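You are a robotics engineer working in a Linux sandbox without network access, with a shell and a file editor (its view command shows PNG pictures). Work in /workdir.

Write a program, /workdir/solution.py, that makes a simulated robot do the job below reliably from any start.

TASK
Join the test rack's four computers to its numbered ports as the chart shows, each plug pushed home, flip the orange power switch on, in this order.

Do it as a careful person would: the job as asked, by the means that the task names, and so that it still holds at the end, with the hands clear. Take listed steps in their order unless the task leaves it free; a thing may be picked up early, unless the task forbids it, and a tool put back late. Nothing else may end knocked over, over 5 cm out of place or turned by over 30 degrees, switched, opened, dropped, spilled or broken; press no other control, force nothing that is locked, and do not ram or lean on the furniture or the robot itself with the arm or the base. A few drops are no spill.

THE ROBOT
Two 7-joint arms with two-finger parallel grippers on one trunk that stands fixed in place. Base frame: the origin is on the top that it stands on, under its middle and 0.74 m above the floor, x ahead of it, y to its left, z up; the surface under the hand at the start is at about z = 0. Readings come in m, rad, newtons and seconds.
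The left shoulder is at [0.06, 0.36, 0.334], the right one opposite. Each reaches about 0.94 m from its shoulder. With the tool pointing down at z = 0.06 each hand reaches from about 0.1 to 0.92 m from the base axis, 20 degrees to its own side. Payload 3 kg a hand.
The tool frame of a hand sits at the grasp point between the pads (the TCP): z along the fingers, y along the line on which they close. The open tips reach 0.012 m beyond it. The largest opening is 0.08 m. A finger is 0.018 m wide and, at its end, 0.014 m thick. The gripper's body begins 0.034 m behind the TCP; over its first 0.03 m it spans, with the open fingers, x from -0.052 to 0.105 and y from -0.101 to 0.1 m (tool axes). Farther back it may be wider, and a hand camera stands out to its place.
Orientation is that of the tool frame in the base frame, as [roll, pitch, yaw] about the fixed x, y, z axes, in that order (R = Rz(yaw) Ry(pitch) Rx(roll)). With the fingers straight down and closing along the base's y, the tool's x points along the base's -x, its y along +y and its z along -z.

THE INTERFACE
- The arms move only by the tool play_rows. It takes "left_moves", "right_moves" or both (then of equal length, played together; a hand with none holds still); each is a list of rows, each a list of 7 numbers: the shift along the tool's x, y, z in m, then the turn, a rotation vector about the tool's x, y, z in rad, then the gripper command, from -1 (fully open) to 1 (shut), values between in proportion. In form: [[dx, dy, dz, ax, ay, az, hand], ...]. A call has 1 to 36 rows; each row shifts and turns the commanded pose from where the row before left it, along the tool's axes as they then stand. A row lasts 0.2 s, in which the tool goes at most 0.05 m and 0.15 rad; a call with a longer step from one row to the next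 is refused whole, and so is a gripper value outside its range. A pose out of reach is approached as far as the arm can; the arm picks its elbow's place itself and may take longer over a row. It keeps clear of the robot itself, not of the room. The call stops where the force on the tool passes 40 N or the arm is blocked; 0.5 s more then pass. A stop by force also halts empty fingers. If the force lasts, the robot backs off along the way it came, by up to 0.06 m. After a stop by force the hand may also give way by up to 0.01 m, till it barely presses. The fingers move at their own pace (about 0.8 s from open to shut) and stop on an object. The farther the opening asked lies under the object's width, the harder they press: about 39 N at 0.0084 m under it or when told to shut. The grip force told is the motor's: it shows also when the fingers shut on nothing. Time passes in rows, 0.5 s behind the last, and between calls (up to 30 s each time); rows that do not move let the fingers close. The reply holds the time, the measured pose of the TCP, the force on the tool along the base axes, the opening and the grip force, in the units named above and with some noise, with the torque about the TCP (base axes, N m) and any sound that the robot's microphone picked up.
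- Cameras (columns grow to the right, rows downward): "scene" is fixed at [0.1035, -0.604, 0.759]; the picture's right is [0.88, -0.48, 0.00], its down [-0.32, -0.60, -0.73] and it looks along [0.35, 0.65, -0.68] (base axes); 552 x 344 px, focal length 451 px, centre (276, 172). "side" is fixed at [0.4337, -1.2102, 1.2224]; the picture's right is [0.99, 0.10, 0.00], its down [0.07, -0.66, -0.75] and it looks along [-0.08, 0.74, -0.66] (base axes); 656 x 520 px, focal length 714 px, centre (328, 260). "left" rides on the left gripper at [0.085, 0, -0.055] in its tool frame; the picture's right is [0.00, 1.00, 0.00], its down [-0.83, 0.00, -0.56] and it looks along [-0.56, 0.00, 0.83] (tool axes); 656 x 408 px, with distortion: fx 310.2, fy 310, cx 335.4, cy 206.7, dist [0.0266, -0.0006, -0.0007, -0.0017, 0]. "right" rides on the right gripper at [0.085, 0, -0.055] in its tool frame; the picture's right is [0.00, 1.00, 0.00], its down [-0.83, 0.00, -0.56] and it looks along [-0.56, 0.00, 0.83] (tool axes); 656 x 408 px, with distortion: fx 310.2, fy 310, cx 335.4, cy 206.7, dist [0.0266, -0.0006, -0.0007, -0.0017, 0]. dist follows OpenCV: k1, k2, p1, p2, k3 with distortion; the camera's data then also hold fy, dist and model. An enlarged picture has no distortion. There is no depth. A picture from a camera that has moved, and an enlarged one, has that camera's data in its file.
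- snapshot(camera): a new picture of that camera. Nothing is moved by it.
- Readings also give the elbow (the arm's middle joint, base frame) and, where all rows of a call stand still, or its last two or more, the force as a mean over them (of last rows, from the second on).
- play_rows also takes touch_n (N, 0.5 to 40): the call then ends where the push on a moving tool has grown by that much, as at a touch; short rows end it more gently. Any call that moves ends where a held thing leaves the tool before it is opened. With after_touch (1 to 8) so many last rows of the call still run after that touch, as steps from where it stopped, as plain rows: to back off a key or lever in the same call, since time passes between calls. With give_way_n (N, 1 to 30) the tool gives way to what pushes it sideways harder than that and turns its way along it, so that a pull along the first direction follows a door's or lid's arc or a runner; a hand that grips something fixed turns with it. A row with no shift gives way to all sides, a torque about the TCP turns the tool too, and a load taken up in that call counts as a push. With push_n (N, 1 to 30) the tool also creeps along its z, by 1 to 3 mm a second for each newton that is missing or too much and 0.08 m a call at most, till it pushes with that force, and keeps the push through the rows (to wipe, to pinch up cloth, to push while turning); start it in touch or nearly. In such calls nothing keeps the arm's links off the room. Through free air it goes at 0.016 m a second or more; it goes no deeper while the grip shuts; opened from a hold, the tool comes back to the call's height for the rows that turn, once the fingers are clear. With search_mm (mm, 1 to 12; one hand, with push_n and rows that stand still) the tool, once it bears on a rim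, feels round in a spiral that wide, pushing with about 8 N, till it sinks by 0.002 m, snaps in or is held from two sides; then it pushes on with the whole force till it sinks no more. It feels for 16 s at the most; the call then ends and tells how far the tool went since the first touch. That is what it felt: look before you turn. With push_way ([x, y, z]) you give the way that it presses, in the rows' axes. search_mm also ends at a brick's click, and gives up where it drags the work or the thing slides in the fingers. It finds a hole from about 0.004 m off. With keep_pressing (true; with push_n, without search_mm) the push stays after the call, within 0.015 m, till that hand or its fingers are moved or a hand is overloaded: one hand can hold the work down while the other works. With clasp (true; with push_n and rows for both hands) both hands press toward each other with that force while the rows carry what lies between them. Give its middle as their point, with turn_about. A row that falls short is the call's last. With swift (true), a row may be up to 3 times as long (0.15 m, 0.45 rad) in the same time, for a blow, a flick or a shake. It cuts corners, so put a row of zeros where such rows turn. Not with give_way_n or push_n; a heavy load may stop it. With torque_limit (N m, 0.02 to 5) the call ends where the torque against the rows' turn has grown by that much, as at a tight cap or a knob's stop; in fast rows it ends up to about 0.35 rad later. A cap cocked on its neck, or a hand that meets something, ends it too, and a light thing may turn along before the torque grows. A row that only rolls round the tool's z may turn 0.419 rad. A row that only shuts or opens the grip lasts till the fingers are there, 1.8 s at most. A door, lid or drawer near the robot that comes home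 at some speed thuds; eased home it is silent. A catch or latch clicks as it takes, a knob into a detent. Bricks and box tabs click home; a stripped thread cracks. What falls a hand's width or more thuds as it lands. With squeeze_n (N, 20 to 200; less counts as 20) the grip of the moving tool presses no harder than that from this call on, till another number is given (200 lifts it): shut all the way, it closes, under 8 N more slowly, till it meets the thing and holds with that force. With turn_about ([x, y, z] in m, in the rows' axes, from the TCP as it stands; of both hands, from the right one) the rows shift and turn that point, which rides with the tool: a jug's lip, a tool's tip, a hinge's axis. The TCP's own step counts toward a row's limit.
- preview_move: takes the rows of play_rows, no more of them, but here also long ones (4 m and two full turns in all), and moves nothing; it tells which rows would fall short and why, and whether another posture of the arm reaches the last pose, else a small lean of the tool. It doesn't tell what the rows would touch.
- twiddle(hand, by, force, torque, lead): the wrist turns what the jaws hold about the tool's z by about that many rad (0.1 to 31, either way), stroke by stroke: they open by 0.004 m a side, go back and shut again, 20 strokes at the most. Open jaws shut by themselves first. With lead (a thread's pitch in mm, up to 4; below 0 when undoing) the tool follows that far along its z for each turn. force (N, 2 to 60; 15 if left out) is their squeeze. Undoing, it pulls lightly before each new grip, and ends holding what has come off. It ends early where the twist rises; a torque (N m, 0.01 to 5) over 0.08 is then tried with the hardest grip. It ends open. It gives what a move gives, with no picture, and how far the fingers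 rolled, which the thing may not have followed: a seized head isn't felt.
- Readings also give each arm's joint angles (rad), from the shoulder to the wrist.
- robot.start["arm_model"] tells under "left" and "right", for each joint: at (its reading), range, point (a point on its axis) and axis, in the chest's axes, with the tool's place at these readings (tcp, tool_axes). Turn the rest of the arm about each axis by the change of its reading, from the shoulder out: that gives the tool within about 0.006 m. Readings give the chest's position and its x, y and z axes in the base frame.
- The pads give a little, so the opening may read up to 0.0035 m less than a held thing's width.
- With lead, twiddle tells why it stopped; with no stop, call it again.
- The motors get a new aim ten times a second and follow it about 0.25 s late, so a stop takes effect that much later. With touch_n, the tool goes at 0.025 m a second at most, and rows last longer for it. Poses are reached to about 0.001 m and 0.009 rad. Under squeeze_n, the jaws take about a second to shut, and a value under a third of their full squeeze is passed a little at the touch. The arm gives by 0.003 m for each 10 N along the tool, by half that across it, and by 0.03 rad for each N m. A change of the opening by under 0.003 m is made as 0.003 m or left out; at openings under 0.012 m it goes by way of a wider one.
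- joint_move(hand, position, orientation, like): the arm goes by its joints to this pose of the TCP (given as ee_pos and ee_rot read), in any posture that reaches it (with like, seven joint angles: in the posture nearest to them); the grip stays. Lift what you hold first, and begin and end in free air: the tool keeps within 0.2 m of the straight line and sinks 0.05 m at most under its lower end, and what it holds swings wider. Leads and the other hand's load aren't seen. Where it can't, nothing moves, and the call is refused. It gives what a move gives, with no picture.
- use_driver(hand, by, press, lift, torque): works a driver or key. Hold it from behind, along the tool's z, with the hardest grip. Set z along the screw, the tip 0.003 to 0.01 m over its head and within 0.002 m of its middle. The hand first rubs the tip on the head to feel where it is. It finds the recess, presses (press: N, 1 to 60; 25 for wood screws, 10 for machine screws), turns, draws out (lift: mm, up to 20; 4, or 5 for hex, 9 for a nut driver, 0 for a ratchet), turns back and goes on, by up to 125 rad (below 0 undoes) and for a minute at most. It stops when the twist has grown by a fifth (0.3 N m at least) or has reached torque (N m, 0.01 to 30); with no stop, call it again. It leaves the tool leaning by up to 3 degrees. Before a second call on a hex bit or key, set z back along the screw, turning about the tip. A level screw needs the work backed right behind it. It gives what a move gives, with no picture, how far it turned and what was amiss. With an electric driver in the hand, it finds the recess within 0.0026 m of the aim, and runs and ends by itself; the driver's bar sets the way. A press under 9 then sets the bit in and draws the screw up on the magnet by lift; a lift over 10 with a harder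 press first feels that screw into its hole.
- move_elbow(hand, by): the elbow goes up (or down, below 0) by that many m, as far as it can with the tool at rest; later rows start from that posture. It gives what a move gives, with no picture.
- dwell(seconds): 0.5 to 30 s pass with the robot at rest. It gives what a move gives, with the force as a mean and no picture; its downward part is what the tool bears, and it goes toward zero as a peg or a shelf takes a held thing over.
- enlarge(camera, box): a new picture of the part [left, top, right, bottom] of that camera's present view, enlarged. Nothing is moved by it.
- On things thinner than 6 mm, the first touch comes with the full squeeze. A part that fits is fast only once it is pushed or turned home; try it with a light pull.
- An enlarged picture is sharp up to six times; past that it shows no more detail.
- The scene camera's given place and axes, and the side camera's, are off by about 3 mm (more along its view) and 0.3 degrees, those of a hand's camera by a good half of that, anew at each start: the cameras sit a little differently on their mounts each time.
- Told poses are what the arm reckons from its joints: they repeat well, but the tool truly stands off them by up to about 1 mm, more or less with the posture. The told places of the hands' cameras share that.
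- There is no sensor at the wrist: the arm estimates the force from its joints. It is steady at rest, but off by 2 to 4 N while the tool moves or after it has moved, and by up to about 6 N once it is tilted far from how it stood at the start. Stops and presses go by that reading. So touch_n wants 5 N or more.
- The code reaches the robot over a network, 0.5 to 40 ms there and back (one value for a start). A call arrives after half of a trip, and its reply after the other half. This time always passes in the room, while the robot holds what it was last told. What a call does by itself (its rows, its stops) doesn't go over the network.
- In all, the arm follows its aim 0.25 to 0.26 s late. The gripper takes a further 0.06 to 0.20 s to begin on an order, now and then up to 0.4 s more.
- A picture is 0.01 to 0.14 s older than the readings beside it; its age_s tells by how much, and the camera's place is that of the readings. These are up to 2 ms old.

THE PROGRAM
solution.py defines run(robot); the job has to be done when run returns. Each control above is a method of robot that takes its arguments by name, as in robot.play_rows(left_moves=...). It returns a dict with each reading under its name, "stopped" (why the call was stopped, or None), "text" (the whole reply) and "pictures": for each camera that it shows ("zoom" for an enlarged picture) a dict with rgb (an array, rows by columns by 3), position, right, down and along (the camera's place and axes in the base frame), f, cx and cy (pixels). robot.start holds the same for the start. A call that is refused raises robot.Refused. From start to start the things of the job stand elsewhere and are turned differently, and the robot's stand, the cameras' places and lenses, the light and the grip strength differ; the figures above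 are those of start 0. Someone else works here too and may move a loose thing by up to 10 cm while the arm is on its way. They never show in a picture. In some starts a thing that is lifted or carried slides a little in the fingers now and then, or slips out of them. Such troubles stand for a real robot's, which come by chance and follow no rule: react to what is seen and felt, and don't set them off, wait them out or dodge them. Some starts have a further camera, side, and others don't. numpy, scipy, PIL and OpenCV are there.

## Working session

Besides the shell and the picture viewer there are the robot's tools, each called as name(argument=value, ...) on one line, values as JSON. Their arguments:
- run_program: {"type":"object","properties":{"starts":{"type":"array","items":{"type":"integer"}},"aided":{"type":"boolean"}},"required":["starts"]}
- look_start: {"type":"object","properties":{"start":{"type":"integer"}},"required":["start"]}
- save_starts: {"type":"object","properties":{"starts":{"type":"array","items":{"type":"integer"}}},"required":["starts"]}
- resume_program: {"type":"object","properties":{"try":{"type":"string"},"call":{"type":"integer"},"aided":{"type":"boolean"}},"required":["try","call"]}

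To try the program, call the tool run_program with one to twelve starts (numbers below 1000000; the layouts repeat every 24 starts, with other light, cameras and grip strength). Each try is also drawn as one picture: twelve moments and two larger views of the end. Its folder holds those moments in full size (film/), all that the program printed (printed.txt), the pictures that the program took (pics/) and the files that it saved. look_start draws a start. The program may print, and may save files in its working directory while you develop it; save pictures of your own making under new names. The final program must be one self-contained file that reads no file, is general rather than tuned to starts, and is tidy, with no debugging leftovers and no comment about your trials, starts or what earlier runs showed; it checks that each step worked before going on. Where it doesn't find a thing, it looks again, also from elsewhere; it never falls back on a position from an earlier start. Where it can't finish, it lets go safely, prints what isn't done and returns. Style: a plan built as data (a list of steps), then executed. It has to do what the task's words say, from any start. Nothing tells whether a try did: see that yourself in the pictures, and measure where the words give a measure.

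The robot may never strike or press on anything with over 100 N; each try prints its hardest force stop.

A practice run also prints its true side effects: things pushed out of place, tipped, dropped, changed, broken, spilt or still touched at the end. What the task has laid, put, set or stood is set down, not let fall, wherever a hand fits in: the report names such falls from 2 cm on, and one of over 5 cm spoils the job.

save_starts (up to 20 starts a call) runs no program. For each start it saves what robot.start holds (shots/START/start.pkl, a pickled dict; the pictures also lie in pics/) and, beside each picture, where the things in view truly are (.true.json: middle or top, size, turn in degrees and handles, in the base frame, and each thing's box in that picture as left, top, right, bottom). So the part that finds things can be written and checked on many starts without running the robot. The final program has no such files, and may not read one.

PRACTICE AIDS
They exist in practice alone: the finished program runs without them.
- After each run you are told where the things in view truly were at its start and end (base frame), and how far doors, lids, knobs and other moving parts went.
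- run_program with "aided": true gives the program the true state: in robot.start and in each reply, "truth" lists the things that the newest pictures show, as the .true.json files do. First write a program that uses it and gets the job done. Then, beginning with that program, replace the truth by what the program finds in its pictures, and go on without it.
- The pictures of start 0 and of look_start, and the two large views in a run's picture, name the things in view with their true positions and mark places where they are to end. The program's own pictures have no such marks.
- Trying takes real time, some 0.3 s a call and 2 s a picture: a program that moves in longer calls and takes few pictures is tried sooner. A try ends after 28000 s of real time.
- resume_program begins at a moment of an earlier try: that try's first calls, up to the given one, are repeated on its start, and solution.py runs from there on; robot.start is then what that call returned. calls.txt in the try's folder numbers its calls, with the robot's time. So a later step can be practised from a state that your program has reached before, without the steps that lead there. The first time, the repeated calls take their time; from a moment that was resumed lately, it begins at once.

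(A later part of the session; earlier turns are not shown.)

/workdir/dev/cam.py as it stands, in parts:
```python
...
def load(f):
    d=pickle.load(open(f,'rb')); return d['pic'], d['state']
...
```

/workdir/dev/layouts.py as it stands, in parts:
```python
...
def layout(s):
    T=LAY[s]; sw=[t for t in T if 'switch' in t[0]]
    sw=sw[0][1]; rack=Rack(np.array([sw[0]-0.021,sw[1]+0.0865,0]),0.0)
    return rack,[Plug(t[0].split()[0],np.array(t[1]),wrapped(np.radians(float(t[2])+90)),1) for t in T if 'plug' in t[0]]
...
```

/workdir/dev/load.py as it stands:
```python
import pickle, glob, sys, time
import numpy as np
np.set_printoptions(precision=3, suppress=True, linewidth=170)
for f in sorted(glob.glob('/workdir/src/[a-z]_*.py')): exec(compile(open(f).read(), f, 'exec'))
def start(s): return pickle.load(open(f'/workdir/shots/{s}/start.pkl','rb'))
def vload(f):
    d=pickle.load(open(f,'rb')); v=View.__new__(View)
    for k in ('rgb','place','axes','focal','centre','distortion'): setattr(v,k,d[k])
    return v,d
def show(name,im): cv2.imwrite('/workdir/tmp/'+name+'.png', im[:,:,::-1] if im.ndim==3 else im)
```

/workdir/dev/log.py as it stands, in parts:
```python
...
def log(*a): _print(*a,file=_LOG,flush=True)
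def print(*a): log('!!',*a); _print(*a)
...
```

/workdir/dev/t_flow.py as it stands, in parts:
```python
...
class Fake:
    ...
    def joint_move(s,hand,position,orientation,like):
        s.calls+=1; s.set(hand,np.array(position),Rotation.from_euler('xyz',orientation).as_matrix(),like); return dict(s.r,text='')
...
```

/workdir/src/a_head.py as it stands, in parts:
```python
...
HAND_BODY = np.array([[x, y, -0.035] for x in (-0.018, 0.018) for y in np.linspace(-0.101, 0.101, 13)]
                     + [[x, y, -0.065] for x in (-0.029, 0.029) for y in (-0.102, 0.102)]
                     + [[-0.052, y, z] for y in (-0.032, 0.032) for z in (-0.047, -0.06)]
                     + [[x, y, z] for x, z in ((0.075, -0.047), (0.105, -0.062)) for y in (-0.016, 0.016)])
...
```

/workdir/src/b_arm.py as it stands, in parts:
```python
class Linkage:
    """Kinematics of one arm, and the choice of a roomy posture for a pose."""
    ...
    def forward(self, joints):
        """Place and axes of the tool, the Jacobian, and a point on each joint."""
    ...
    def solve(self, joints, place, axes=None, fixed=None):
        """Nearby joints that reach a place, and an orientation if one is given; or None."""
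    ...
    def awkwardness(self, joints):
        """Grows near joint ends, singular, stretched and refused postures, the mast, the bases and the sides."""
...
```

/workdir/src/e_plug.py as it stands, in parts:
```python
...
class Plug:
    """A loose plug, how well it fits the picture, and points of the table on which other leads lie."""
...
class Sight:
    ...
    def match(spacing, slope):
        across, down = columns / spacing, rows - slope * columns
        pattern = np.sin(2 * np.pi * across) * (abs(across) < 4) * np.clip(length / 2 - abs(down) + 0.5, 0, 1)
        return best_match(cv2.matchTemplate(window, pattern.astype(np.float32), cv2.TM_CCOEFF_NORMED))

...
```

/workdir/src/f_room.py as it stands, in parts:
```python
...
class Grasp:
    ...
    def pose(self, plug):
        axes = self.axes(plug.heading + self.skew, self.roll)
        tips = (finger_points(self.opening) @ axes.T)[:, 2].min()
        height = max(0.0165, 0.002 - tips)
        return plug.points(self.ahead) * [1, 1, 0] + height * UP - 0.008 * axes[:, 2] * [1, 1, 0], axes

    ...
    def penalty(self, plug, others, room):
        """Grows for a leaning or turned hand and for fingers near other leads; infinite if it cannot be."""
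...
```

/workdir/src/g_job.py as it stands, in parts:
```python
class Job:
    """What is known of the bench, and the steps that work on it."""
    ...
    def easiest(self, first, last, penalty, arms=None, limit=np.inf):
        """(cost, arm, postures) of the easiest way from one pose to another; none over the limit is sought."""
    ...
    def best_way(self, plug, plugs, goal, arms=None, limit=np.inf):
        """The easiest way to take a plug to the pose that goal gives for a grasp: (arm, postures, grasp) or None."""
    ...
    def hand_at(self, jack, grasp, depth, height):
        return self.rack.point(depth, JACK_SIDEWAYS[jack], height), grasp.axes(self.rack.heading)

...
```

```bash
cd /workdir && cat dev/t_flow.py | head -80; sed -n 228,300p runs/033_start36/log.txt | grep -n "loose_plugs\|Rack" | cut -c1-250; grep "fit_rack" runs/033_start36/log.txt; python - <<'EOF'
exec(open('/workdir/dev/load.py').read())
for s in range(24):
    st=start(s); print(s,[Linkage(st,k).shoulder.round(3).tolist() for k in ('right','left')],end=' ')
EOF
```

```text
"""offline flow test: ideal kinematics, stubbed perception"""
__name__='x'
exec(open('/workdir/dev/layouts.py').read())
import traceback
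W={'yellow': (1, 2), 'blue': (8, 7), 'green': (9, 4),'red': (0, 6)}
VERB='-v' in sys.argv
class Fake:
    class Refused(Exception): pass
    def __init__(s,n):
        s.start=start(n); s.r={k:v for k,v in s.start.items() if k not in('pictures','truth')}; s.r['text']=''; s.r['stopped']=None; s.calls=0; s.K={a:Linkage(s.start,a) for a in('left','right')}; s.worst=0
    def set(s,side,p,R,j=None):
        s.r[side+'_ee_pos']=list(p); s.r[side+'_ee_rot']=list(Rotation.from_matrix(R).as_euler('xyz'))
        if j is None:
            j=s.K[side].solve(np.array(s.r[side+'_joint angles']),p,R)
            if j is None: print('   !! line unreachable',side,p); j=s.r[side+'_joint angles']
        s.r[side+'_joint angles']=list(j)
    def joint_move(s,hand,position,orientation,like):
        s.calls+=1; s.set(hand,np.array(position),Rotation.from_euler('xyz',orientation).as_matrix(),like); return dict(s.r,text='')
    def play_rows(s,left_moves=None,right_moves=None,**o):
        s.calls+=1; side='left' if left_moves else 'right'; rows=left_moves or right_moves
        p=np.array(s.r[side+'_ee_pos']); R=Rotation.from_euler('xyz',s.r[side+'_ee_rot']).as_matrix()
        assert len(rows)<=36
        for r in rows:
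            assert np.linalg.norm(r[:3])<=.05 and np.linalg.norm(r[3:6])<=.15 and abs(r[6])<=1,r
            p=p+R@r[:3]; R=R@turn(r[3:6])
        if 'search_mm' in o: p=p+R@np.array(o['push_way'])*0.0085
        s.set(side,p,R); s.r[side+'_width']=max(0.013 if s.job.set_down_at is not None else 0,(1-rows[-1][6])*.04)
        return dict(s.r,text='snap' if 'search_mm' in o else '')
def run_one(s):
    rack,P=layout(s); F=Fake(s); job=Job(F); F.job=job; ev=[]
    class S:
        def __init__(self,v=None): pass
        def cover(self,pts): return np.zeros(len(pts))
        def plugs(self,*a): return P
        def lies_on_top(self,*a): return '-e' in sys.argv
    globals()['Sight']=S; globals()['held_plug']=lambda v,c,m,a:(m,a)
    Arm.look=lambda self:None; Arm.look_closer=lambda self,*a:None
    def loose(colours):
        for p in P: p.cables=np.vstack([NOWHERE]+[q.points(np.arange(-.12,.02,.002)) for q in P if q is not p])
        job.arm.travel(job.rack.point(-0.1,0, 0.27), tool_axes(job.rack.heading, -0.42), job.room); job.arm.set_opening(0.08); job.sight=S()
        return sorted(P,key=lambda p:-p.place[0])
    job.loose_plugs=loose
    take=job.take; cur=[None]
    def take2(plug,*a,**k):
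        cur[0]=plug; g=a[-1]; take(plug,*a,**k); ev.append('%s%s%s'%(plug.colour[0],'L'*(job.arm.side=='left'),'r'*g.camera_ahead))
        if VERB: print('  take',plug.colour,rack.local(plug.place),np.degrees(plug.heading).round(),job.arm.side,g)
    job.take=take2
    ca=job.carry
    def ca2(plug,goal,plugs):
        r=ca(plug,goal,plugs)
        if r:
            d=(goal.place-plug.place)@turn([0,0,(plug.heading+goal.heading)/2]); plug.place,plug.heading=goal.place,goal.heading; ev[-1]='(%s s%.0f%s)'%(ev[-1],d[1]*1e3,' a%.0f'%(d[0]*1e3)*int(abs(d[0])>.003))
        else: ev.append('nocarry')
        return r
    job.carry=ca2
    rel=job.release
    def rel2(): P.remove(cur[0]); rel()
    job.release=rel2
    db=job.draw_back; nm=next_move0; last=[None]
    def nm2(*a): last[0]=nm(*a); return last[0]
    globals()['next_move']=nm2
    def db2(st,post):
        db(st,post); m=last[0]; p=m.plug; d=(m.result.place-p.place)
        q=p.pushed(0.012*d/np.linalg.norm(d)) if st.on_top else m.result
        d=(q.place-p.place)@turn([0,0,(p.heading+q.heading)/2])
        p.place,p.heading=q.place,q.heading; ev.append('[%s%s%s s%.0f%s]'%(p.colour[0],'L'*(job.arm.side=='left'),'^'*int(st.on_top)+'!'*sum(int(in_the_way([Move(0,o,o)],[m]).item()) for o in P if o is not p),d[1]*1e3,' a%.0f'%(d[0]*1e3)*int(abs(d[0])>.003)))
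    job.draw_back=db2
    mr=job.make_room
    def mr2():
        a=draw(rack,P,str(s),640); ev.append('|'); mr(); ev.append('|'); pickle.dump(np.hstack([a,draw(rack,P,'after',640)]),open('/workdir/tmp/flow_%02d.pkl'%s,'wb'))
    job.make_room=mr2
    job.get_ready(); job.arm.travel(np.array([0.29, .05, 0.17]), tool_axes(0, 0.25), job.room); job.rack=rack; job.wiring=W
    for a in ((-0.1, 0.14, 0.125), (-0.1, -0.14, 0.125), (-0.14, 0, 0.2),(-0.125, 0, 0.17)): job.face_rack(*a)
    job.arm.travel(rack.point(-0.055, -.04,.45), tool_axes(rack.heading, 0.35), job.room)
    t=time.time(); und=execute(job,patching(job)[:-2])
    job.face_rack(-0.11, 0, 0.19); job.arm.travel(rack.point(-0.04, 0, 0.24), tool_axes(rack.heading, -0.1), job.room); job.park()
    print(s,'UNDONE' if und else 'ok',' '.join(ev),'calls',F.calls,'%.0fs'%(time.time()-t),flush=True)
ATTEMPTS=1; next_move0=next_move
for s in [int(a) for a in sys.argv[1:] if a[0]!='-']:
    try: run_one(s)
11:  PIC v028_loose_plugs b(275,-8,6|138,90) b(245,-47,6|148,90) g(404,-51,48|0,90) g(231,177,6|86,90) r(264,296,6|-81,90) r(211,259,6|-77,90) y(298,208,6|-130,90) y(263,232,6|-116,90)
12:< loose_plugs [y(298,208|-131|0.94) b(275,-8|138|0.98) r(264,296|-81|0.95) y(263,233|-117|0.94) b(245,-47|149|0.91) g(231,177|86|0.93) r(210,259|-77|0.96)]
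15:  PIC v029_loose_plugs b(275,-8,6|138,90) b(245,-47,6|148,90) g(404,-51,48|0,90) g(231,177,6|86,90) r(264,296,6|-81,90) r(211,259,6|-77,90) y(298,208,6|-130,90) y(263,232,6|-116,90)
16:< loose_plugs [y(298,209|-131|0.86) b(274,-8|138|0.95) r(264,297|-80|0.97) y(263,233|-116|0.87) b(245,-47|150|0.96) g(231,176|86|0.94) r(210,259|-78|0.97)]
41:  PIC v032_loose_plugs b(275,-8,6|138,90) b(245,-47,6|148,90) g(404,-51,48|0,90) g(231,177,6|86,90) r(264,295,6|-80,90) r(211,259,6|-77,90) y(404,311,48|0,90) y(280,250,6|-82,90)
42:< loose_plugs [y(280,250|-81|0.91) b(274,-8|139|0.96) r(263,295|-81|0.95) b(245,-47|150|0.96) g(231,176|86|0.96) r(210,259|-77|0.97)]
68:  PIC v035_loose_plugs b(404,19,49|0,88) b(204,-22,6|132,90) g(404,-51,48|0,90) g(231,177,6|86,90) r(264,295,6|-80,90) r(211,259,6|-77,90) y(404,311,48|0,90) y(280,250,6|-82,90)
69:< loose_plugs [y(280,250|-82|0.91) r(264,295|-80|0.95) g(231,176|86|0.95) r(211,259|-78|0.97) b(205,-22|132|0.95)]
< fit_rack Rack(414.4,165.2,0.0025)
0 [[0.06, -0.36, 0.334], [0.06, 0.36, 0.334]] 1 [[0.06, -0.36, 0.334], [0.06, 0.36, 0.334]] 2 [[0.06, -0.36, 0.334], [0.06, 0.36, 0.334]] 3 [[0.06, -0.36, 0.334], [0.06, 0.36, 0.334]] 4 [[0.06, -0.36, 0.334], [0.06, 0.36, 0.334]] 5 [[0.06, -0.36, 0.334], [0.06, 0.36, 0.334]] 6 [[0.06, -0.36, 0.334], [0.06, 0.36, 0.334]] 7 [[0.06, -0.36, 0.334], [0.06, 0.36, 0.334]] 8 [[0.06, -0.36, 0.334], [0.06, 0.36, 0.334]] 9 [[0.06, -0.36, 0.334], [0.06, 0.36, 0.334]] 10 [[0.06, -0.36, 0.334], [0.06, 0.36, 0.334]] 11 [[0.06, -0.36, 0.334], [0.06, 0.36, 0.334]] 12 [[0.06, -0.36, 0.334], [0.06, 0.36, 0.334]] 13 [[0.06, -0.36, 0.334], [0.06, 0.36, 0.334]] 14 [[0.06, -0.36, 0.334], [0.06, 0.36, 0.334]] 15 [[0.06, -0.36, 0.334], [0.06, 0.36, 0.334]] 16 [[0.06, -0.36, 0.334], [0.06, 0.36, 0.334]] 17 [[0.06, -0.36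, 0.334], [0.06, 0.36, 0.334]] 18 [[0.06, -0.36, 0.334], [0.06, 0.36, 0.334]] 19 [[0.06, -0.36, 0.334], [0.06, 0.36, 0.334]] 20 [[0.06, -0.36, 0.334], [0.06, 0.36, 0.334]] 21 [[0.06, -0.36, 0.334], [0.06, 0.36, 0.334]] 22 [[0.06, -0.36, 0.334], [0.06, 0.36, 0.334]] 23 [[0.06, -0.36, 0.334], [0.06, 0.36, 0.334]] 
```

```bash
cd /workdir && cat dev/layouts.py | head -40; cat > dev/t_map.py <<'EOF'
__name__='x'
exec(open('/workdir/dev/layouts.py').read())
import multiprocessing as mp
class F: 
    start=start(12)
    class Refused(Exception): pass
Camera=lambda *a:None
job=Job(F()); rack,P=layout(12); job.rack=rack
def one(a):
    x,y,h,jack=a; p=Plug('red',np.array([x,y,.006]),np.radians(h)); o=[]
    for arm in job.arms:
        w=job.best_way(p,[p],lambda g: job.hand_at(jack,g,-0.015,0.058) if g.serves_to_plug_in else None,[arm],limit=25)
        if w:
            c=job.easiest(w[2].pose(p),job.hand_at(jack,w[2],-0.015,0.058),w[2].penalty(p,[],job.room),[arm])[0]
            o.append('%4.1f%s'%(c,'r' if w[2].camera_ahead else ' '))
        else: o.append('  -  ')
    return '/'.join(o)
xs=(.30,.27,.24,.21,.18); ys=(.34,.30,.26,.22,.18,.14)
for h in map(int,sys.argv[2:]):
    print('heading',h,'right/left; y=',ys)
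    for x in xs: print(x,'  '.join(one((x,y,h,int(sys.argv[1]))) for y in ys),flush=True)
EOF
export OMP_NUM_THREADS=1; (timeout 550 python dev/t_map.py 0 -90 -120 > tmp/f1.txt & timeout 550 python dev/t_map.py 0 -60 -30 > tmp/f2.txt; wait); cat tmp/f1.txt tmp/f2.txt
```

```text
exec(open('/workdir/dev/load.py').read())
LAY=pickle.load(open('/workdir/tmp/L.pkl','rb'))
def layout(s):
    T=LAY[s]; sw=[t for t in T if 'switch' in t[0]]
    sw=sw[0][1]; rack=Rack(np.array([sw[0]-0.021,sw[1]+0.0865,0]),0.0)
    return rack,[Plug(t[0].split()[0],np.array(t[1]),wrapped(np.radians(float(t[2])+90)),1) for t in T if 'plug' in t[0]]
COL={'red':(220,40,40),'yellow':(200,170,0),'green':(30,160,50),'blue':(40,80,220)}
def draw(rack,P,title='',k=850):
    im=np.full((int(0.30*k),int(0.6*k),3),235,np.uint8)
    px=lambda p:np.round(np.stack([(0.3-(p[...,1]-rack.origin[1]))*k,(0.43-p[...,0])*k],-1)).astype(np.int32)
    cv2.line(im,px(rack.point(0,.25,0)),px(rack.point(0,-.25,0)),(0,0,0),2); cv2.line(im,px(rack.point(-.108,.3,0)),px(rack.point(-.108,-.3,0)),(180,180,180),1)
    for j in range(10): cv2.circle(im,px(rack.jack(j)),3,(90,0,120),-1)
    for y in (.36,-.36): cv2.circle(im,px(np.array([.06,y,0])),int(.33*k),(150,200,200),1)
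    for p in P:
        cv2.fillPoly(im,[px(p.points([-.0175,-.01,.0105,.0105,-.01,-.0175],[.003,.007,.007,-.007,-.007,-.003]))],COL[p.colour])
        cv2.polylines(im,[px(p.points([.0105,.0235,.0235,.0105],[.006,.006,-.006,-.006]))],True,(90,90,90))
        cv2.polylines(im,[px(p.points([-.0175,-.1]))],False,COL[p.colour],2)
    cv2.putText(im,title,(4,im.shape[0]-8),0,0.5,(0,0,0),1); im[-1]=0; im[:,-1]=0
    return im
if __name__=='__main__':
    ims=[draw(*layout(s),f'{s} yc={layout(s)[0].origin[1]:.3f} n={len(layout(s)[1])}',640) for s in range(24)]
    show('a',np.vstack([np.hstack(ims[i*4:i*4+4]) for i in range(6)]))
heading -90 right/left; y= (0.34, 0.3, 0.26, 0.22, 0.18, 0.14)
0.3 22.6r/ 8.6   15.1r/ 7.8   10.1r/ 7.0    9.3r/ 6.4    9.3r/ 5.8    9.3r/ 4.3 
0.27   -  /  -    18.6r/  -    11.1r/  -     9.4r/ 7.9    9.4r/ 6.5    9.4r/ 5.4 
0.24   -  /  -      -  /  -    15.3r/  -    10.7r/  -     9.4r/ 8.5    9.4r/ 6.2 
0.21   -  /  -      -  /  -    22.0r/  -    13.2r/  -     9.6r/  -     9.5r/ 8.7 
0.18   -  /  -      -  /  -      -  /  -    16.0r/  -    10.3r/  -     9.5r/21.3 
heading -120 right/left; y= (0.34, 0.3, 0.26, 0.22, 0.18, 0.14)
0.3 24.2r/ 8.5   17.8r/ 7.8   12.5r/ 7.4   10.6r/ 6.4   10.6r/ 5.8   10.6r/ 4.3 
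0.27 21.5r/11.1   14.5r/10.7    9.9r/ 9.8    9.4r/ 7.0    9.4r/ 6.0    9.4r/ 5.3 
0.24 20.5r/  -    13.2r/  -    11.9r/  -     9.8r/12.4    9.4r/ 7.2    9.5r/ 5.5 
0.21 22.0r/  -    18.0r/  -    18.0r/  -    13.2r/  -    10.2r/  -     9.5r/ 7.4 
0.18   -  /  -      -  /  -      -  /  -    20.2r/  -    12.6r/  -     9.6r/ 9.9 
heading -60 right/left; y= (0.34, 0.3, 0.26, 0.22, 0.18, 0.14)
0.3 14.5r/12.6   10.7r/11.1    9.2r/ 8.3    9.2r/ 6.6    9.2r/ 5.6    9.3r/ 4.4 
0.27 16.9r/  -    12.0r/  -     9.5r/  -     9.4r/  -     9.4r/ 7.0    9.5r/ 5.4 
0.24 24.4r/  -    17.3r/  -    11.9r/  -     9.4r/  -     9.5r/23.9    9.5r/ 6.5 
0.21   -  /  -      -  /  -    17.5r/  -    10.9r/  -     9.5r/  -     9.5r/ 8.4 
0.18   -  /  -      -  /  -      -  /  -    14.3r/  -     9.6r/  -     9.6r/  -  
heading -30 right/left; y= (0.34, 0.3, 0.26, 0.22, 0.18, 0.14)
0.3 10.6r/  -     9.4r/  -     9.2r/  -     9.3r/ 6.8    9.3r/ 5.6    9.4r/ 4.5 
0.27 12.1r/  -    10.3r/  -     9.4r/  -     9.5r/  -     9.5r/ 6.9    9.6r/ 5.5 
0.24 17.4r/  -    13.1r/  -    10.2r/  -     9.6r/  -     9.6r/12.8    9.7r/ 6.4 
0.21   -  /  -    23.5r/  -    15.3r/  -    10.4r/  -     9.7r/  -     9.7r/ 8.3 
0.18   -  /  -      -  /  -    24.9r/  -    15.3r/  -     9.8r/  -    10.0r/14.5 
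```

```bash
cd /workdir && cat > dev/t_body.py <<'EOF'
exec(open('/workdir/dev/load.py').read())
import re
st=start(0); K={s[0]:Linkage(st,s) for s in('left','right')}
def feats(k,j):
    place, axes, jac, points = k.forward(j)
    share = np.linspace(0, 1, 6)[:, None]
    links = np.vstack([points[3] + share * (points[4] - points[3]), points[2], points[6]])
    hand = place + HAND_BODY @ axes.T
    mast = min(np.hypot(*links[:, :2].T).min(), np.hypot(*hand[:, :2].T).min() + 0.08)
    fb=[np.hypot(part[:, 0] - .06, abs(part[:, 1]) - .36).min() for part in (hand, links[4:6])]
    return np.r_[place,mast,fb,points[5][2],k.awkwardness(j)]
neg=[];pos=[]
for f in sorted(glob.glob('runs/0[23]*/log.txt')):
    for l in open(f):
        m=re.search(r'REFUSED (\w) joint_move.*\[([^\]]*)\] \[([^\]]*)\]',l)
        if m: neg.append((f[5:16],m[1],feats(K[m[1]],np.array(m[3].split(),float))))
        m=re.match(r'  \d+ (\w) joint (\S+) (\S+) (\S+) F.*\[(.*)\] *$',l)
        if m:
            p=np.array(m.groups()[1:4],float)/1e3
            if np.hypot(p[0]-.06,abs(p[1])-.36)<.25:
                j=K[m[1]].solve(np.array(eval(m[5])),p)
                if j is not None: pos.append((f[5:16],m[1],feats(K[m[1]],j)))
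print('NEG'); [print(*n) for n in neg]
print('POS'); [print(*n) for n in pos if n[2][4]<.15 or n[2][5]<.21]
EOF
python dev/t_body.py
```

```text
Traceback (most recent call last):
  File "/workdir/dev/t_body.py", line 21, in <module>
    j=K[m[1]].solve(np.array(eval(m[5])),p)
  File "/workdir/src/b_arm.py", line 33, in solve
    now, now_axes, jacobian, _ = self.forward(joints)
                                 ~~~~~~~~~~~~^^^^^^^^
  File "/workdir/src/b_arm.py", line 24, in forward
    spin = spin @ turn(self.axes[i] * (joints[i] - self.rest[i]))
                                       ~~~~~~^^^
IndexError: index 2 is out of bounds for axis 0 with size 2
```

```bash
cd /workdir && sed -i 's/F\.\*\\\[(\.\*)\\\] \*\$/F.* w\\S+ \\[([^\\]]*)\\]/' dev/t_body.py && grep -n "re.match" dev/t_body.py && python dev/t_body.py
```

```text
17:        m=re.match(r'  \d+ (\w) joint (\S+) (\S+) (\S+) F.* w\S+ \[([^\]]*)\]',l)
NEG
021_start27 r [ 0.233 -0.112  0.075  0.236  0.209  0.201  0.277  1.833]
021_start32 r [0.206 0.229 0.074 0.18  0.101 0.267 0.279 4.8  ]
021_start32 r [0.206 0.232 0.077 0.214 0.1   0.278 0.279 5.287]
021_start32 r [0.208 0.23  0.073 0.144 0.102 0.253 0.28  4.832]
021_start32 r [0.204 0.228 0.073 0.243 0.1   0.288 0.274 5.407]
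021_start32 r [0.206 0.228 0.073 0.272 0.103 0.298 0.272 4.991]
021_start32 r [0.207 0.227 0.071 0.103 0.104 0.239 0.281 7.606]
021_start32 r [0.208 0.23  0.074 0.314 0.102 0.299 0.275 5.766]
021_start32 r [0.206 0.229 0.071 0.297 0.101 0.292 0.274 5.538]
021_start32 r [0.21  0.229 0.072 0.275 0.104 0.286 0.28  4.586]
021_start32 r [0.208 0.228 0.073 0.244 0.103 0.274 0.284 4.637]
021_start32 r [0.209 0.227 0.071 0.206 0.104 0.261 0.286 4.175]
021_start32 r [0.212 0.229 0.077 0.16  0.105 0.247 0.294 3.99 ]
021_start33 r [ 0.158 -0.074  0.075  0.179  0.199  0.207  0.279  1.653]
021_start33 r [ 0.16  -0.078  0.073  0.182  0.196  0.194  0.279  2.04 ]
021_start33 r [ 0.159 -0.075  0.075  0.181  0.198  0.219  0.278  2.809]
032_start36 r [0.241 0.308 0.078 0.168 0.104 0.211 0.292 4.03 ]
032_start42 r [0.198 0.256 0.078 0.186 0.1   0.229 0.291 5.17 ]
032_start42 r [0.202 0.256 0.076 0.167 0.101 0.225 0.29  4.772]
032_start44 r [ 0.163 -0.082  0.073  0.176  0.201  0.198  0.275  1.937]
032_start44 r [ 0.165 -0.079  0.074  0.175  0.204  0.213  0.277  1.929]
032_start44 r [ 0.164 -0.078  0.075  0.174  0.205  0.188  0.277  2.728]
033_start35 r [0.177 0.225 0.073 0.198 0.091 0.258 0.284 8.055]
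033_start35 r [0.186 0.219 0.074 0.214 0.101 0.27  0.284 4.927]
033_start35 r [0.179 0.225 0.076 0.148 0.093 0.245 0.291 7.635]
033_start35 r [0.192 0.22  0.082 0.21  0.105 0.27  0.293 4.007]
033_start35 r [0.181 0.219 0.078 0.214 0.096 0.267 0.288 6.488]
033_start35 r [0.184 0.217 0.078 0.224 0.099 0.273 0.286 5.454]
033_start36 r [0.241 0.308 0.074 0.169 0.103 0.21  0.29  4.41 ]
033_start36 r [0.241 0.297 0.071 0.193 0.112 0.155 0.29  4.796]
033_start36 r [0.242 0.298 0.075 0.225 0.113 0.16  0.295 4.62 ]
033_start36 r [0.244 0.299 0.074 0.155 0.114 0.149 0.29  4.755]
033_start36 r [0.248 0.298 0.075 0.115 0.119 0.144 0.288 6.523]
033_start36 r [ 0.241  0.301  0.077  0.073  0.111  0.128  0.285 15.446]
033_start36 r [ 0.248  0.299  0.077  0.042  0.119  0.122  0.28  21.619]
033_start36 r [0.243 0.297 0.073 0.227 0.101 0.166 0.295 7.03 ]
033_start36 r [0.243 0.298 0.074 0.201 0.1   0.16  0.296 7.118]
033_start36 r [0.246 0.297 0.075 0.168 0.102 0.155 0.295 6.847]
033_start36 r [0.244 0.299 0.077 0.129 0.1   0.143 0.294 9.461]
033_start36 r [ 0.244  0.298  0.076  0.088  0.1    0.132  0.289 14.959]
033_start36 r [ 0.24   0.298  0.072  0.055  0.099  0.118  0.281 23.135]
033_start36 r [0.255 0.286 0.075 0.181 0.13  0.179 0.286 1.115]
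033_start36 r [0.253 0.284 0.075 0.218 0.128 0.18  0.289 1.476]
033_start36 r [0.258 0.279 0.166 0.166 0.104 0.199 0.38  4.149]
033_start36 r [0.259 0.281 0.17  0.15  0.105 0.199 0.383 4.078]
033_start36 r [ 0.25   0.285  0.074  0.046  0.125  0.155  0.269 15.693]
033_start36 r [0.264 0.277 0.169 0.11  0.115 0.205 0.388 4.42 ]
033_start36 r [0.251 0.293 0.07  0.228 0.121 0.174 0.293 3.439]
033_start36 r [0.246 0.297 0.076 0.202 0.116 0.164 0.299 4.067]
033_start36 r [0.251 0.293 0.072 0.174 0.121 0.16  0.293 3.074]
033_start36 r [0.249 0.293 0.071 0.137 0.12  0.15  0.289 4.329]
033_start36 r [ 0.247  0.298  0.075  0.094  0.117  0.136  0.29  10.307]
033_start36 r [ 0.25   0.293  0.071  0.061  0.121  0.129  0.282 16.187]
POS
021_start25 r [0.188 0.153 0.078 0.163 0.145 0.314 0.286 0.332]
021_start25 r [0.162 0.163 0.073 0.168 0.125 0.292 0.286 0.774]
021_start25 r [0.165 0.163 0.074 0.166 0.134 0.307 0.281 0.358]
021_start25 r [0.165 0.176 0.074 0.164 0.123 0.294 0.281 0.939]
021_start25 r [0.166 0.176 0.074 0.165 0.132 0.284 0.286 0.388]
021_start25 r [0.166 0.189 0.074 0.167 0.119 0.274 0.285 1.348]
021_start25 r [0.17  0.181 0.073 0.167 0.111 0.293 0.28  2.512]
021_start26 r [0.24  0.196 0.074 0.171 0.129 0.272 0.288 0.464]
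021_start26 r [0.202 0.187 0.074 0.193 0.131 0.292 0.284 0.436]
021_start26 r [0.169 0.186 0.074 0.168 0.127 0.275 0.285 0.662]
021_start26 r [0.168 0.18  0.073 0.167 0.13  0.281 0.285 0.438]
021_start27 r [0.257 0.231 0.074 0.175 0.132 0.268 0.285 0.317]
021_start27 r [0.206 0.174 0.074 0.189 0.144 0.301 0.285 0.372]
021_start27 r [0.165 0.168 0.074 0.164 0.132 0.286 0.287 0.423]
021_start27 r [0.166 0.161 0.074 0.164 0.147 0.29  0.288 0.333]
021_start29 r [0.257 0.248 0.074 0.173 0.126 0.257 0.285 0.647]
021_start29 r [0.16  0.18  0.074 0.162 0.127 0.279 0.285 0.652]
021_start29 r [0.176 0.183 0.151 0.155 0.101 0.269 0.365 4.934]
021_start29 r [0.191 0.187 0.168 0.173 0.112 0.274 0.383 2.347]
021_start29 r [0.159 0.193 0.074 0.158 0.117 0.266 0.285 1.64 ]
021_start29 r [0.224 0.205 0.201 0.194 0.128 0.274 0.42  0.483]
021_start29 r [0.194 0.2   0.168 0.18  0.105 0.265 0.384 3.918]
021_start29 r [0.164 0.194 0.074 0.161 0.133 0.267 0.285 0.339]
021_start31 r [0.177 0.151 0.074 0.175 0.147 0.308 0.286 0.408]
021_start31 r [0.168 0.147 0.074 0.171 0.146 0.318 0.283 0.418]
021_start32 r [0.196 0.228 0.073 0.171 0.125 0.245 0.285 0.658]
021_start32 r [0.255 0.287 0.074 0.202 0.111 0.249 0.284 2.623]
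021_start32 r [0.238 0.231 0.074 0.161 0.148 0.253 0.286 0.242]
021_start32 r [0.232 0.258 0.075 0.189 0.103 0.252 0.284 4.465]
021_start32 r [0.234 0.257 0.074 0.19  0.104 0.254 0.283 4.025]
021_start32 r [0.233 0.253 0.074 0.165 0.107 0.239 0.295 3.358]
021_start33 l [ 0.243 -0.193  0.074  0.18   0.148  0.296  0.284  0.283]
032_start35 r [0.165 0.184 0.074 0.165 0.125 0.28  0.284 0.736]
032_start35 r [0.209 0.224 0.074 0.199 0.123 0.269 0.289 0.86 ]
032_start36 r [0.287 0.31  0.074 0.187 0.134 0.245 0.297 1.508]
032_start36 r [0.255 0.234 0.074 0.166 0.125 0.261 0.285 0.714]
032_start36 r [0.262 0.247 0.074 0.166 0.139 0.255 0.285 0.242]
032_start36 r [0.243 0.305 0.074 0.209 0.11  0.224 0.29  2.906]
032_start36 r [0.231 0.294 0.073 0.228 0.108 0.229 0.284 3.268]
032_start40 r [0.162 0.154 0.074 0.162 0.134 0.309 0.283 0.415]
032_start42 r [0.275 0.311 0.074 0.198 0.122 0.221 0.297 1.374]
032_start42 r [0.239 0.282 0.074 0.173 0.102 0.224 0.29  4.534]
032_start42 r [0.201 0.257 0.078 0.206 0.104 0.239 0.29  4.208]
032_start42 r [0.165 0.231 0.074 0.218 0.106 0.246 0.284 3.868]
032_start42 r [0.241 0.194 0.202 0.262 0.146 0.314 0.415 0.611]
032_start42 r [0.204 0.209 0.168 0.239 0.101 0.27  0.384 5.277]
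032_start42 r [0.185 0.217 0.151 0.227 0.098 0.263 0.362 6.114]
032_start42 r [0.167 0.224 0.074 0.215 0.106 0.239 0.288 4.094]
032_start43 l [ 0.212 -0.187  0.075  0.186  0.134  0.29   0.285  0.367]
032_start43 l [ 0.123 -0.163  0.074  0.148  0.139  0.307  0.275  0.626]
032_start43 l [ 0.117 -0.154  0.074  0.152  0.13   0.314  0.275  0.598]
033_start35 r [0.224 0.195 0.074 0.203 0.139 0.288 0.291 0.311]
033_start35 r [0.186 0.219 0.08  0.208 0.098 0.267 0.291 5.823]
033_start35 r [0.184 0.217 0.073 0.286 0.109 0.306 0.265 3.443]
033_start35 r [0.21  0.195 0.074 0.263 0.125 0.329 0.271 1.178]
033_start35 r [0.128 0.144 0.074 0.169 0.127 0.319 0.279 0.822]
033_start36 r [0.241 0.308 0.074 0.208 0.099 0.222 0.289 5.555]
033_start36 r [0.287 0.305 0.074 0.268 0.135 0.274 0.287 0.698]
033_start36 r [0.263 0.299 0.074 0.252 0.139 0.249 0.289 0.509]
033_start36 r [0.256 0.238 0.167 0.218 0.131 0.254 0.391 0.377]
033_start36 r [0.266 0.28  0.203 0.24  0.12  0.265 0.414 1.347]
033_start36 r [0.257 0.287 0.168 0.231 0.101 0.24  0.381 5.241]
033_start36 r [0.247 0.294 0.074 0.242 0.125 0.24  0.281 1.044]
033_start36 r [0.268 0.274 0.202 0.2   0.119 0.235 0.419 1.328]
033_start36 r [0.253 0.282 0.074 0.248 0.142 0.256 0.278 0.642]
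033_start36 r [0.25  0.292 0.073 0.247 0.137 0.252 0.276 0.645]
033_start36 r [0.249 0.281 0.074 0.205 0.134 0.217 0.284 0.573]
033_start36 r [0.273 0.305 0.083 0.194 0.149 0.216 0.29  0.425]
033_start36 r [0.215 0.251 0.074 0.25  0.126 0.255 0.285 1.069]
033_start36 r [0.202 0.224 0.074 0.244 0.123 0.276 0.283 1.126]
033_start46 r [0.186 0.16  0.074 0.179 0.141 0.3   0.287 0.425]
033_start46 r [0.162 0.163 0.074 0.162 0.145 0.288 0.287 0.334]
```

```bash
cd /workdir && sed -i 's/<\.25:/<.36:/; s/if n\[2\]\[4\]<.15 or n\[2\]\[5\]<.21/if n[2][5]<.235/; s/^print(.NEG.*//' dev/t_body.py && python dev/t_body.py | sort -k8 | awk '{print}' | head -70; grep -h -A1 "REFUSED" runs/021_start33/log.txt runs/032_start44/log.txt runs/021_start27/log.txt | cut -c1-200
```

```text
POS
033_start36 l [ 0.339  0.281  0.226  0.42   0.195  0.148  0.433 12.485]
032_start43 r [ 0.295 -0.182  0.074  0.32   0.196  0.199  0.289  0.95 ]
032_start44 r [ 0.246 -0.105  0.073  0.25   0.208  0.197  0.278  1.14 ]
032_start39 r [ 0.242 -0.101  0.074  0.24   0.22   0.211  0.285  0.841]
032_start37 l [0.367 0.233 0.316 0.339 0.25  0.172 0.523 2.871]
021_start27 r [ 0.191 -0.103  0.074  0.222  0.189  0.195  0.29   1.104]
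021_start33 r [ 0.159 -0.077  0.074  0.183  0.194  0.183  0.277  4.064]
032_start43 r [ 0.31  -0.201  0.317  0.356  0.2    0.143  0.526 12.488]
032_start44 r [ 0.164 -0.08   0.074  0.174  0.204  0.185  0.277  3.453]
021_start33 r [ 0.278 -0.136  0.079  0.285  0.204  0.19   0.282  1.778]
021_start27 r [ 0.238 -0.11   0.08   0.227  0.204  0.206  0.291  1.737]
033_start45 r [ 0.213 -0.087  0.074  0.225  0.208  0.194  0.279  1.328]
021_start27 r [ 0.232 -0.114  0.074  0.196  0.209  0.208  0.277  1.903]
021_start33 r [ 0.162 -0.08   0.074  0.181  0.21   0.195  0.285  1.228]
032_start44 r [ 0.165 -0.08   0.074  0.181  0.21   0.197  0.286  1.233]
032_start39 r [ 0.241 -0.111  0.074  0.243  0.213  0.205  0.285  0.968]
032_start39 r [ 0.24  -0.108  0.073  0.242  0.214  0.207  0.285  0.907]
033_start36 l [ 0.376  0.307  0.317  0.429  0.215  0.158  0.52  11.396]
033_start36 r [0.299 0.33  0.08  0.183 0.17  0.215 0.285 0.345]
021_start25 r [ 0.172 -0.085  0.074  0.192  0.216  0.194  0.285  1.433]
021_start27 r [ 0.244 -0.107  0.08   0.238  0.216  0.207  0.291  0.964]
021_start33 r [ 0.205 -0.073  0.074  0.192  0.217  0.2    0.278  1.122]
021_start33 r [ 0.331 -0.213  0.317  0.366  0.218  0.161  0.528  6.93 ]
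032_start40 r [ 0.251 -0.1    0.074  0.249  0.218  0.202  0.277  1.002]
032_start39 r [ 0.28  -0.128  0.074  0.276  0.22   0.199  0.278  1.144]
021_start34 r [ 0.258 -0.104  0.073  0.248  0.22   0.21   0.273  1.172]
033_start45 r [ 0.153 -0.049  0.074  0.144  0.224  0.203  0.277  1.274]
032_start36 r [0.243 0.305 0.074 0.209 0.11  0.224 0.29  2.906]
032_start43 r [ 0.299 -0.128  0.073  0.287  0.225  0.211  0.277  0.812]
021_start33 r [ 0.325 -0.154  0.074  0.326  0.226  0.202  0.27   1.138]
032_start43 r [ 0.168 -0.042  0.074  0.152  0.227  0.212  0.277  0.863]
021_start33 r [ 0.213 -0.067  0.074  0.215  0.23   0.218  0.282  0.678]
032_start39 r [ 0.195 -0.053  0.074  0.177  0.231  0.211  0.277  0.821]
021_start25 r [ 0.356 -0.202  0.317  0.331  0.232  0.182  0.527  2.605]
021_start26 r [ 0.166 -0.038  0.074  0.146  0.232  0.214  0.277  0.955]
021_start33 r [ 0.353 -0.201  0.074  0.337  0.233  0.21   0.277  0.866]
032_start44 r [ 0.352 -0.2    0.074  0.338  0.233  0.21   0.278  0.852]
032_start39 r [ 0.177 -0.041  0.074  0.166  0.233  0.228  0.283  0.698]
033_start45 r [ 0.353 -0.215  0.316  0.369  0.234  0.169  0.524  5.47 ]
032_start39 r [ 0.353 -0.2    0.074  0.334  0.234  0.21   0.277  0.895]
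021_start27 r [ 0.256 -0.099  0.078  0.251  0.234  0.213  0.287  0.746]
021_start26 r [ 0.19  -0.044  0.074  0.172  0.234  0.216  0.276  0.739]
032_start44 r [ 0.288 -0.111  0.078  0.286  0.234  0.22   0.285  0.617]
032_start43 r [ 0.353 -0.2    0.073  0.341  0.235  0.211  0.277  0.823]
032_start44 r [ 0.236 -0.073  0.074  0.228  0.235  0.213  0.277  0.775]
032_start43 r [ 0.299 -0.125  0.074  0.295  0.237  0.235  0.289  0.516]
021_start34 r [ 0.343 -0.178  0.317  0.323  0.238  0.194  0.532  3.299]
021_start26 r [ 0.166 -0.037  0.074  0.146  0.238  0.215  0.276  0.984]
032_start39 r [ 0.294 -0.111  0.077  0.296  0.238  0.226  0.285  0.733]
033_start45 r [ 0.353 -0.2    0.074  0.337  0.239  0.21   0.277  0.862]
021_start34 r [ 0.235 -0.082  0.075  0.223  0.239  0.216  0.283  0.901]
021_start33 r [ 0.355 -0.209  0.317  0.367  0.245  0.18   0.527  4.486]
021_start25 r [ 0.24  -0.077  0.075  0.231  0.246  0.212  0.278  0.792]
032_start43 r [ 0.17  -0.042  0.073  0.163  0.246  0.213  0.277  0.775]
033_start46 r [ 0.15  -0.029  0.074  0.137  0.247  0.217  0.276  1.291]
032_start43 r [ 0.34  -0.165  0.074  0.322  0.247  0.217  0.277  0.881]
032_start40 r [ 0.236 -0.065  0.074  0.224  0.247  0.218  0.277  0.723]
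032_start44 r [ 0.315 -0.126  0.126  0.306  0.248  0.203  0.323  1.059]
033_start45 r [ 0.315 -0.126  0.125  0.307  0.248  0.203  0.323  1.059]
032_start43 r [ 0.316 -0.127  0.125  0.308  0.248  0.204  0.323  1.056]
032_start40 r [ 0.17  -0.019  0.074  0.151  0.248  0.228  0.275  0.725]
032_start43 r [ 0.298 -0.097  0.078  0.285  0.248  0.232  0.284  0.541]
032_start39 r [ 0.25  -0.062  0.074  0.233  0.248  0.234  0.28   0.566]
033_start46 r [ 0.234 -0.06   0.074  0.228  0.249  0.222  0.275  0.906]
021_start34 r [ 0.2   -0.029  0.074  0.175  0.249  0.228  0.275  0.616]
032_start39 r [ 0.316 -0.125  0.125  0.307  0.25   0.205  0.322  1.039]
021_start33 r [ 0.317 -0.126  0.125  0.308  0.25   0.205  0.323  1.042]
032_start43 r [ 0.224 -0.05   0.074  0.204  0.25   0.223  0.276  0.669]
021_start26 r [ 0.232 -0.047  0.073  0.214  0.252  0.228  0.274  0.63 ]
  REFUSED r joint_move was refused: it found no way there; nothing moved [ 0.158 -0.077  0.074] [-0.43  0.24  1.37  2.95 -0.9   0.24 -0.9 ]
  REFUSED r joint_move was refused: it found no way there; nothing moved [ 0.158 -0.077  0.074] [-0.41  0.14  1.42  2.99 -0.6   0.17 -1.11]
  602 r joint 236.8 -31.0 202.1 F 1 1 2 w24.6 [0.5, -0.2, 0.6, 2.6, 0.3, 1.0, -0.5] 
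  REFUSED r joint_move was refused: it found no way there; nothing moved [ 0.158 -0.077  0.074] [-0.51  0.43  1.37  2.91 -1.2   0.4  -0.7 ]
  604 r joint 158.8 -76.8 74.0 F 1 -1 2 w24.6 [-0.4, 0.1, 1.5, 3.0, -0.3, 0.1, -1.3] 
--
  REFUSED r joint_move was refused: it found no way there; nothing moved [ 0.164 -0.08   0.074] [-0.38  0.16  1.31  2.98 -0.9   0.15  0.05]
  427 r joint 239.9 -32.5 201.8 F -0 0 -1 w25.4 [0.5, -0.3, 0.6, 2.7, 0.3, 0.9, -0.1] 
  REFUSED r joint_move was refused: it found no way there; nothing moved [ 0.164 -0.08   0.074] [-0.48  0.31  1.34  2.93 -1.2   0.28  0.26]
  REFUSED r joint_move was refused: it found no way there; nothing moved [ 0.164 -0.08   0.074] [-0.37  0.09  1.38  3.01 -0.6   0.09 -0.16]
  429 r joint 163.8 -79.6 73.6 F 1 0 0 w25.4 [-0.4, 0.1, 1.5, 3.0, -0.4, 0.1, -0.3] 
--
  REFUSED r joint_move was refused: it found no way there; nothing moved [ 0.232 -0.114  0.074] [-0.63  0.16  1.31  2.97 -0.9   0.15  0.01]
  173 r joint 267.9 -92.9 79.0 F 0 -1 -1 w13.1 [0.7, 0.0, 0.2, 2.9, 0.0, 0.2, -0.7] 
```

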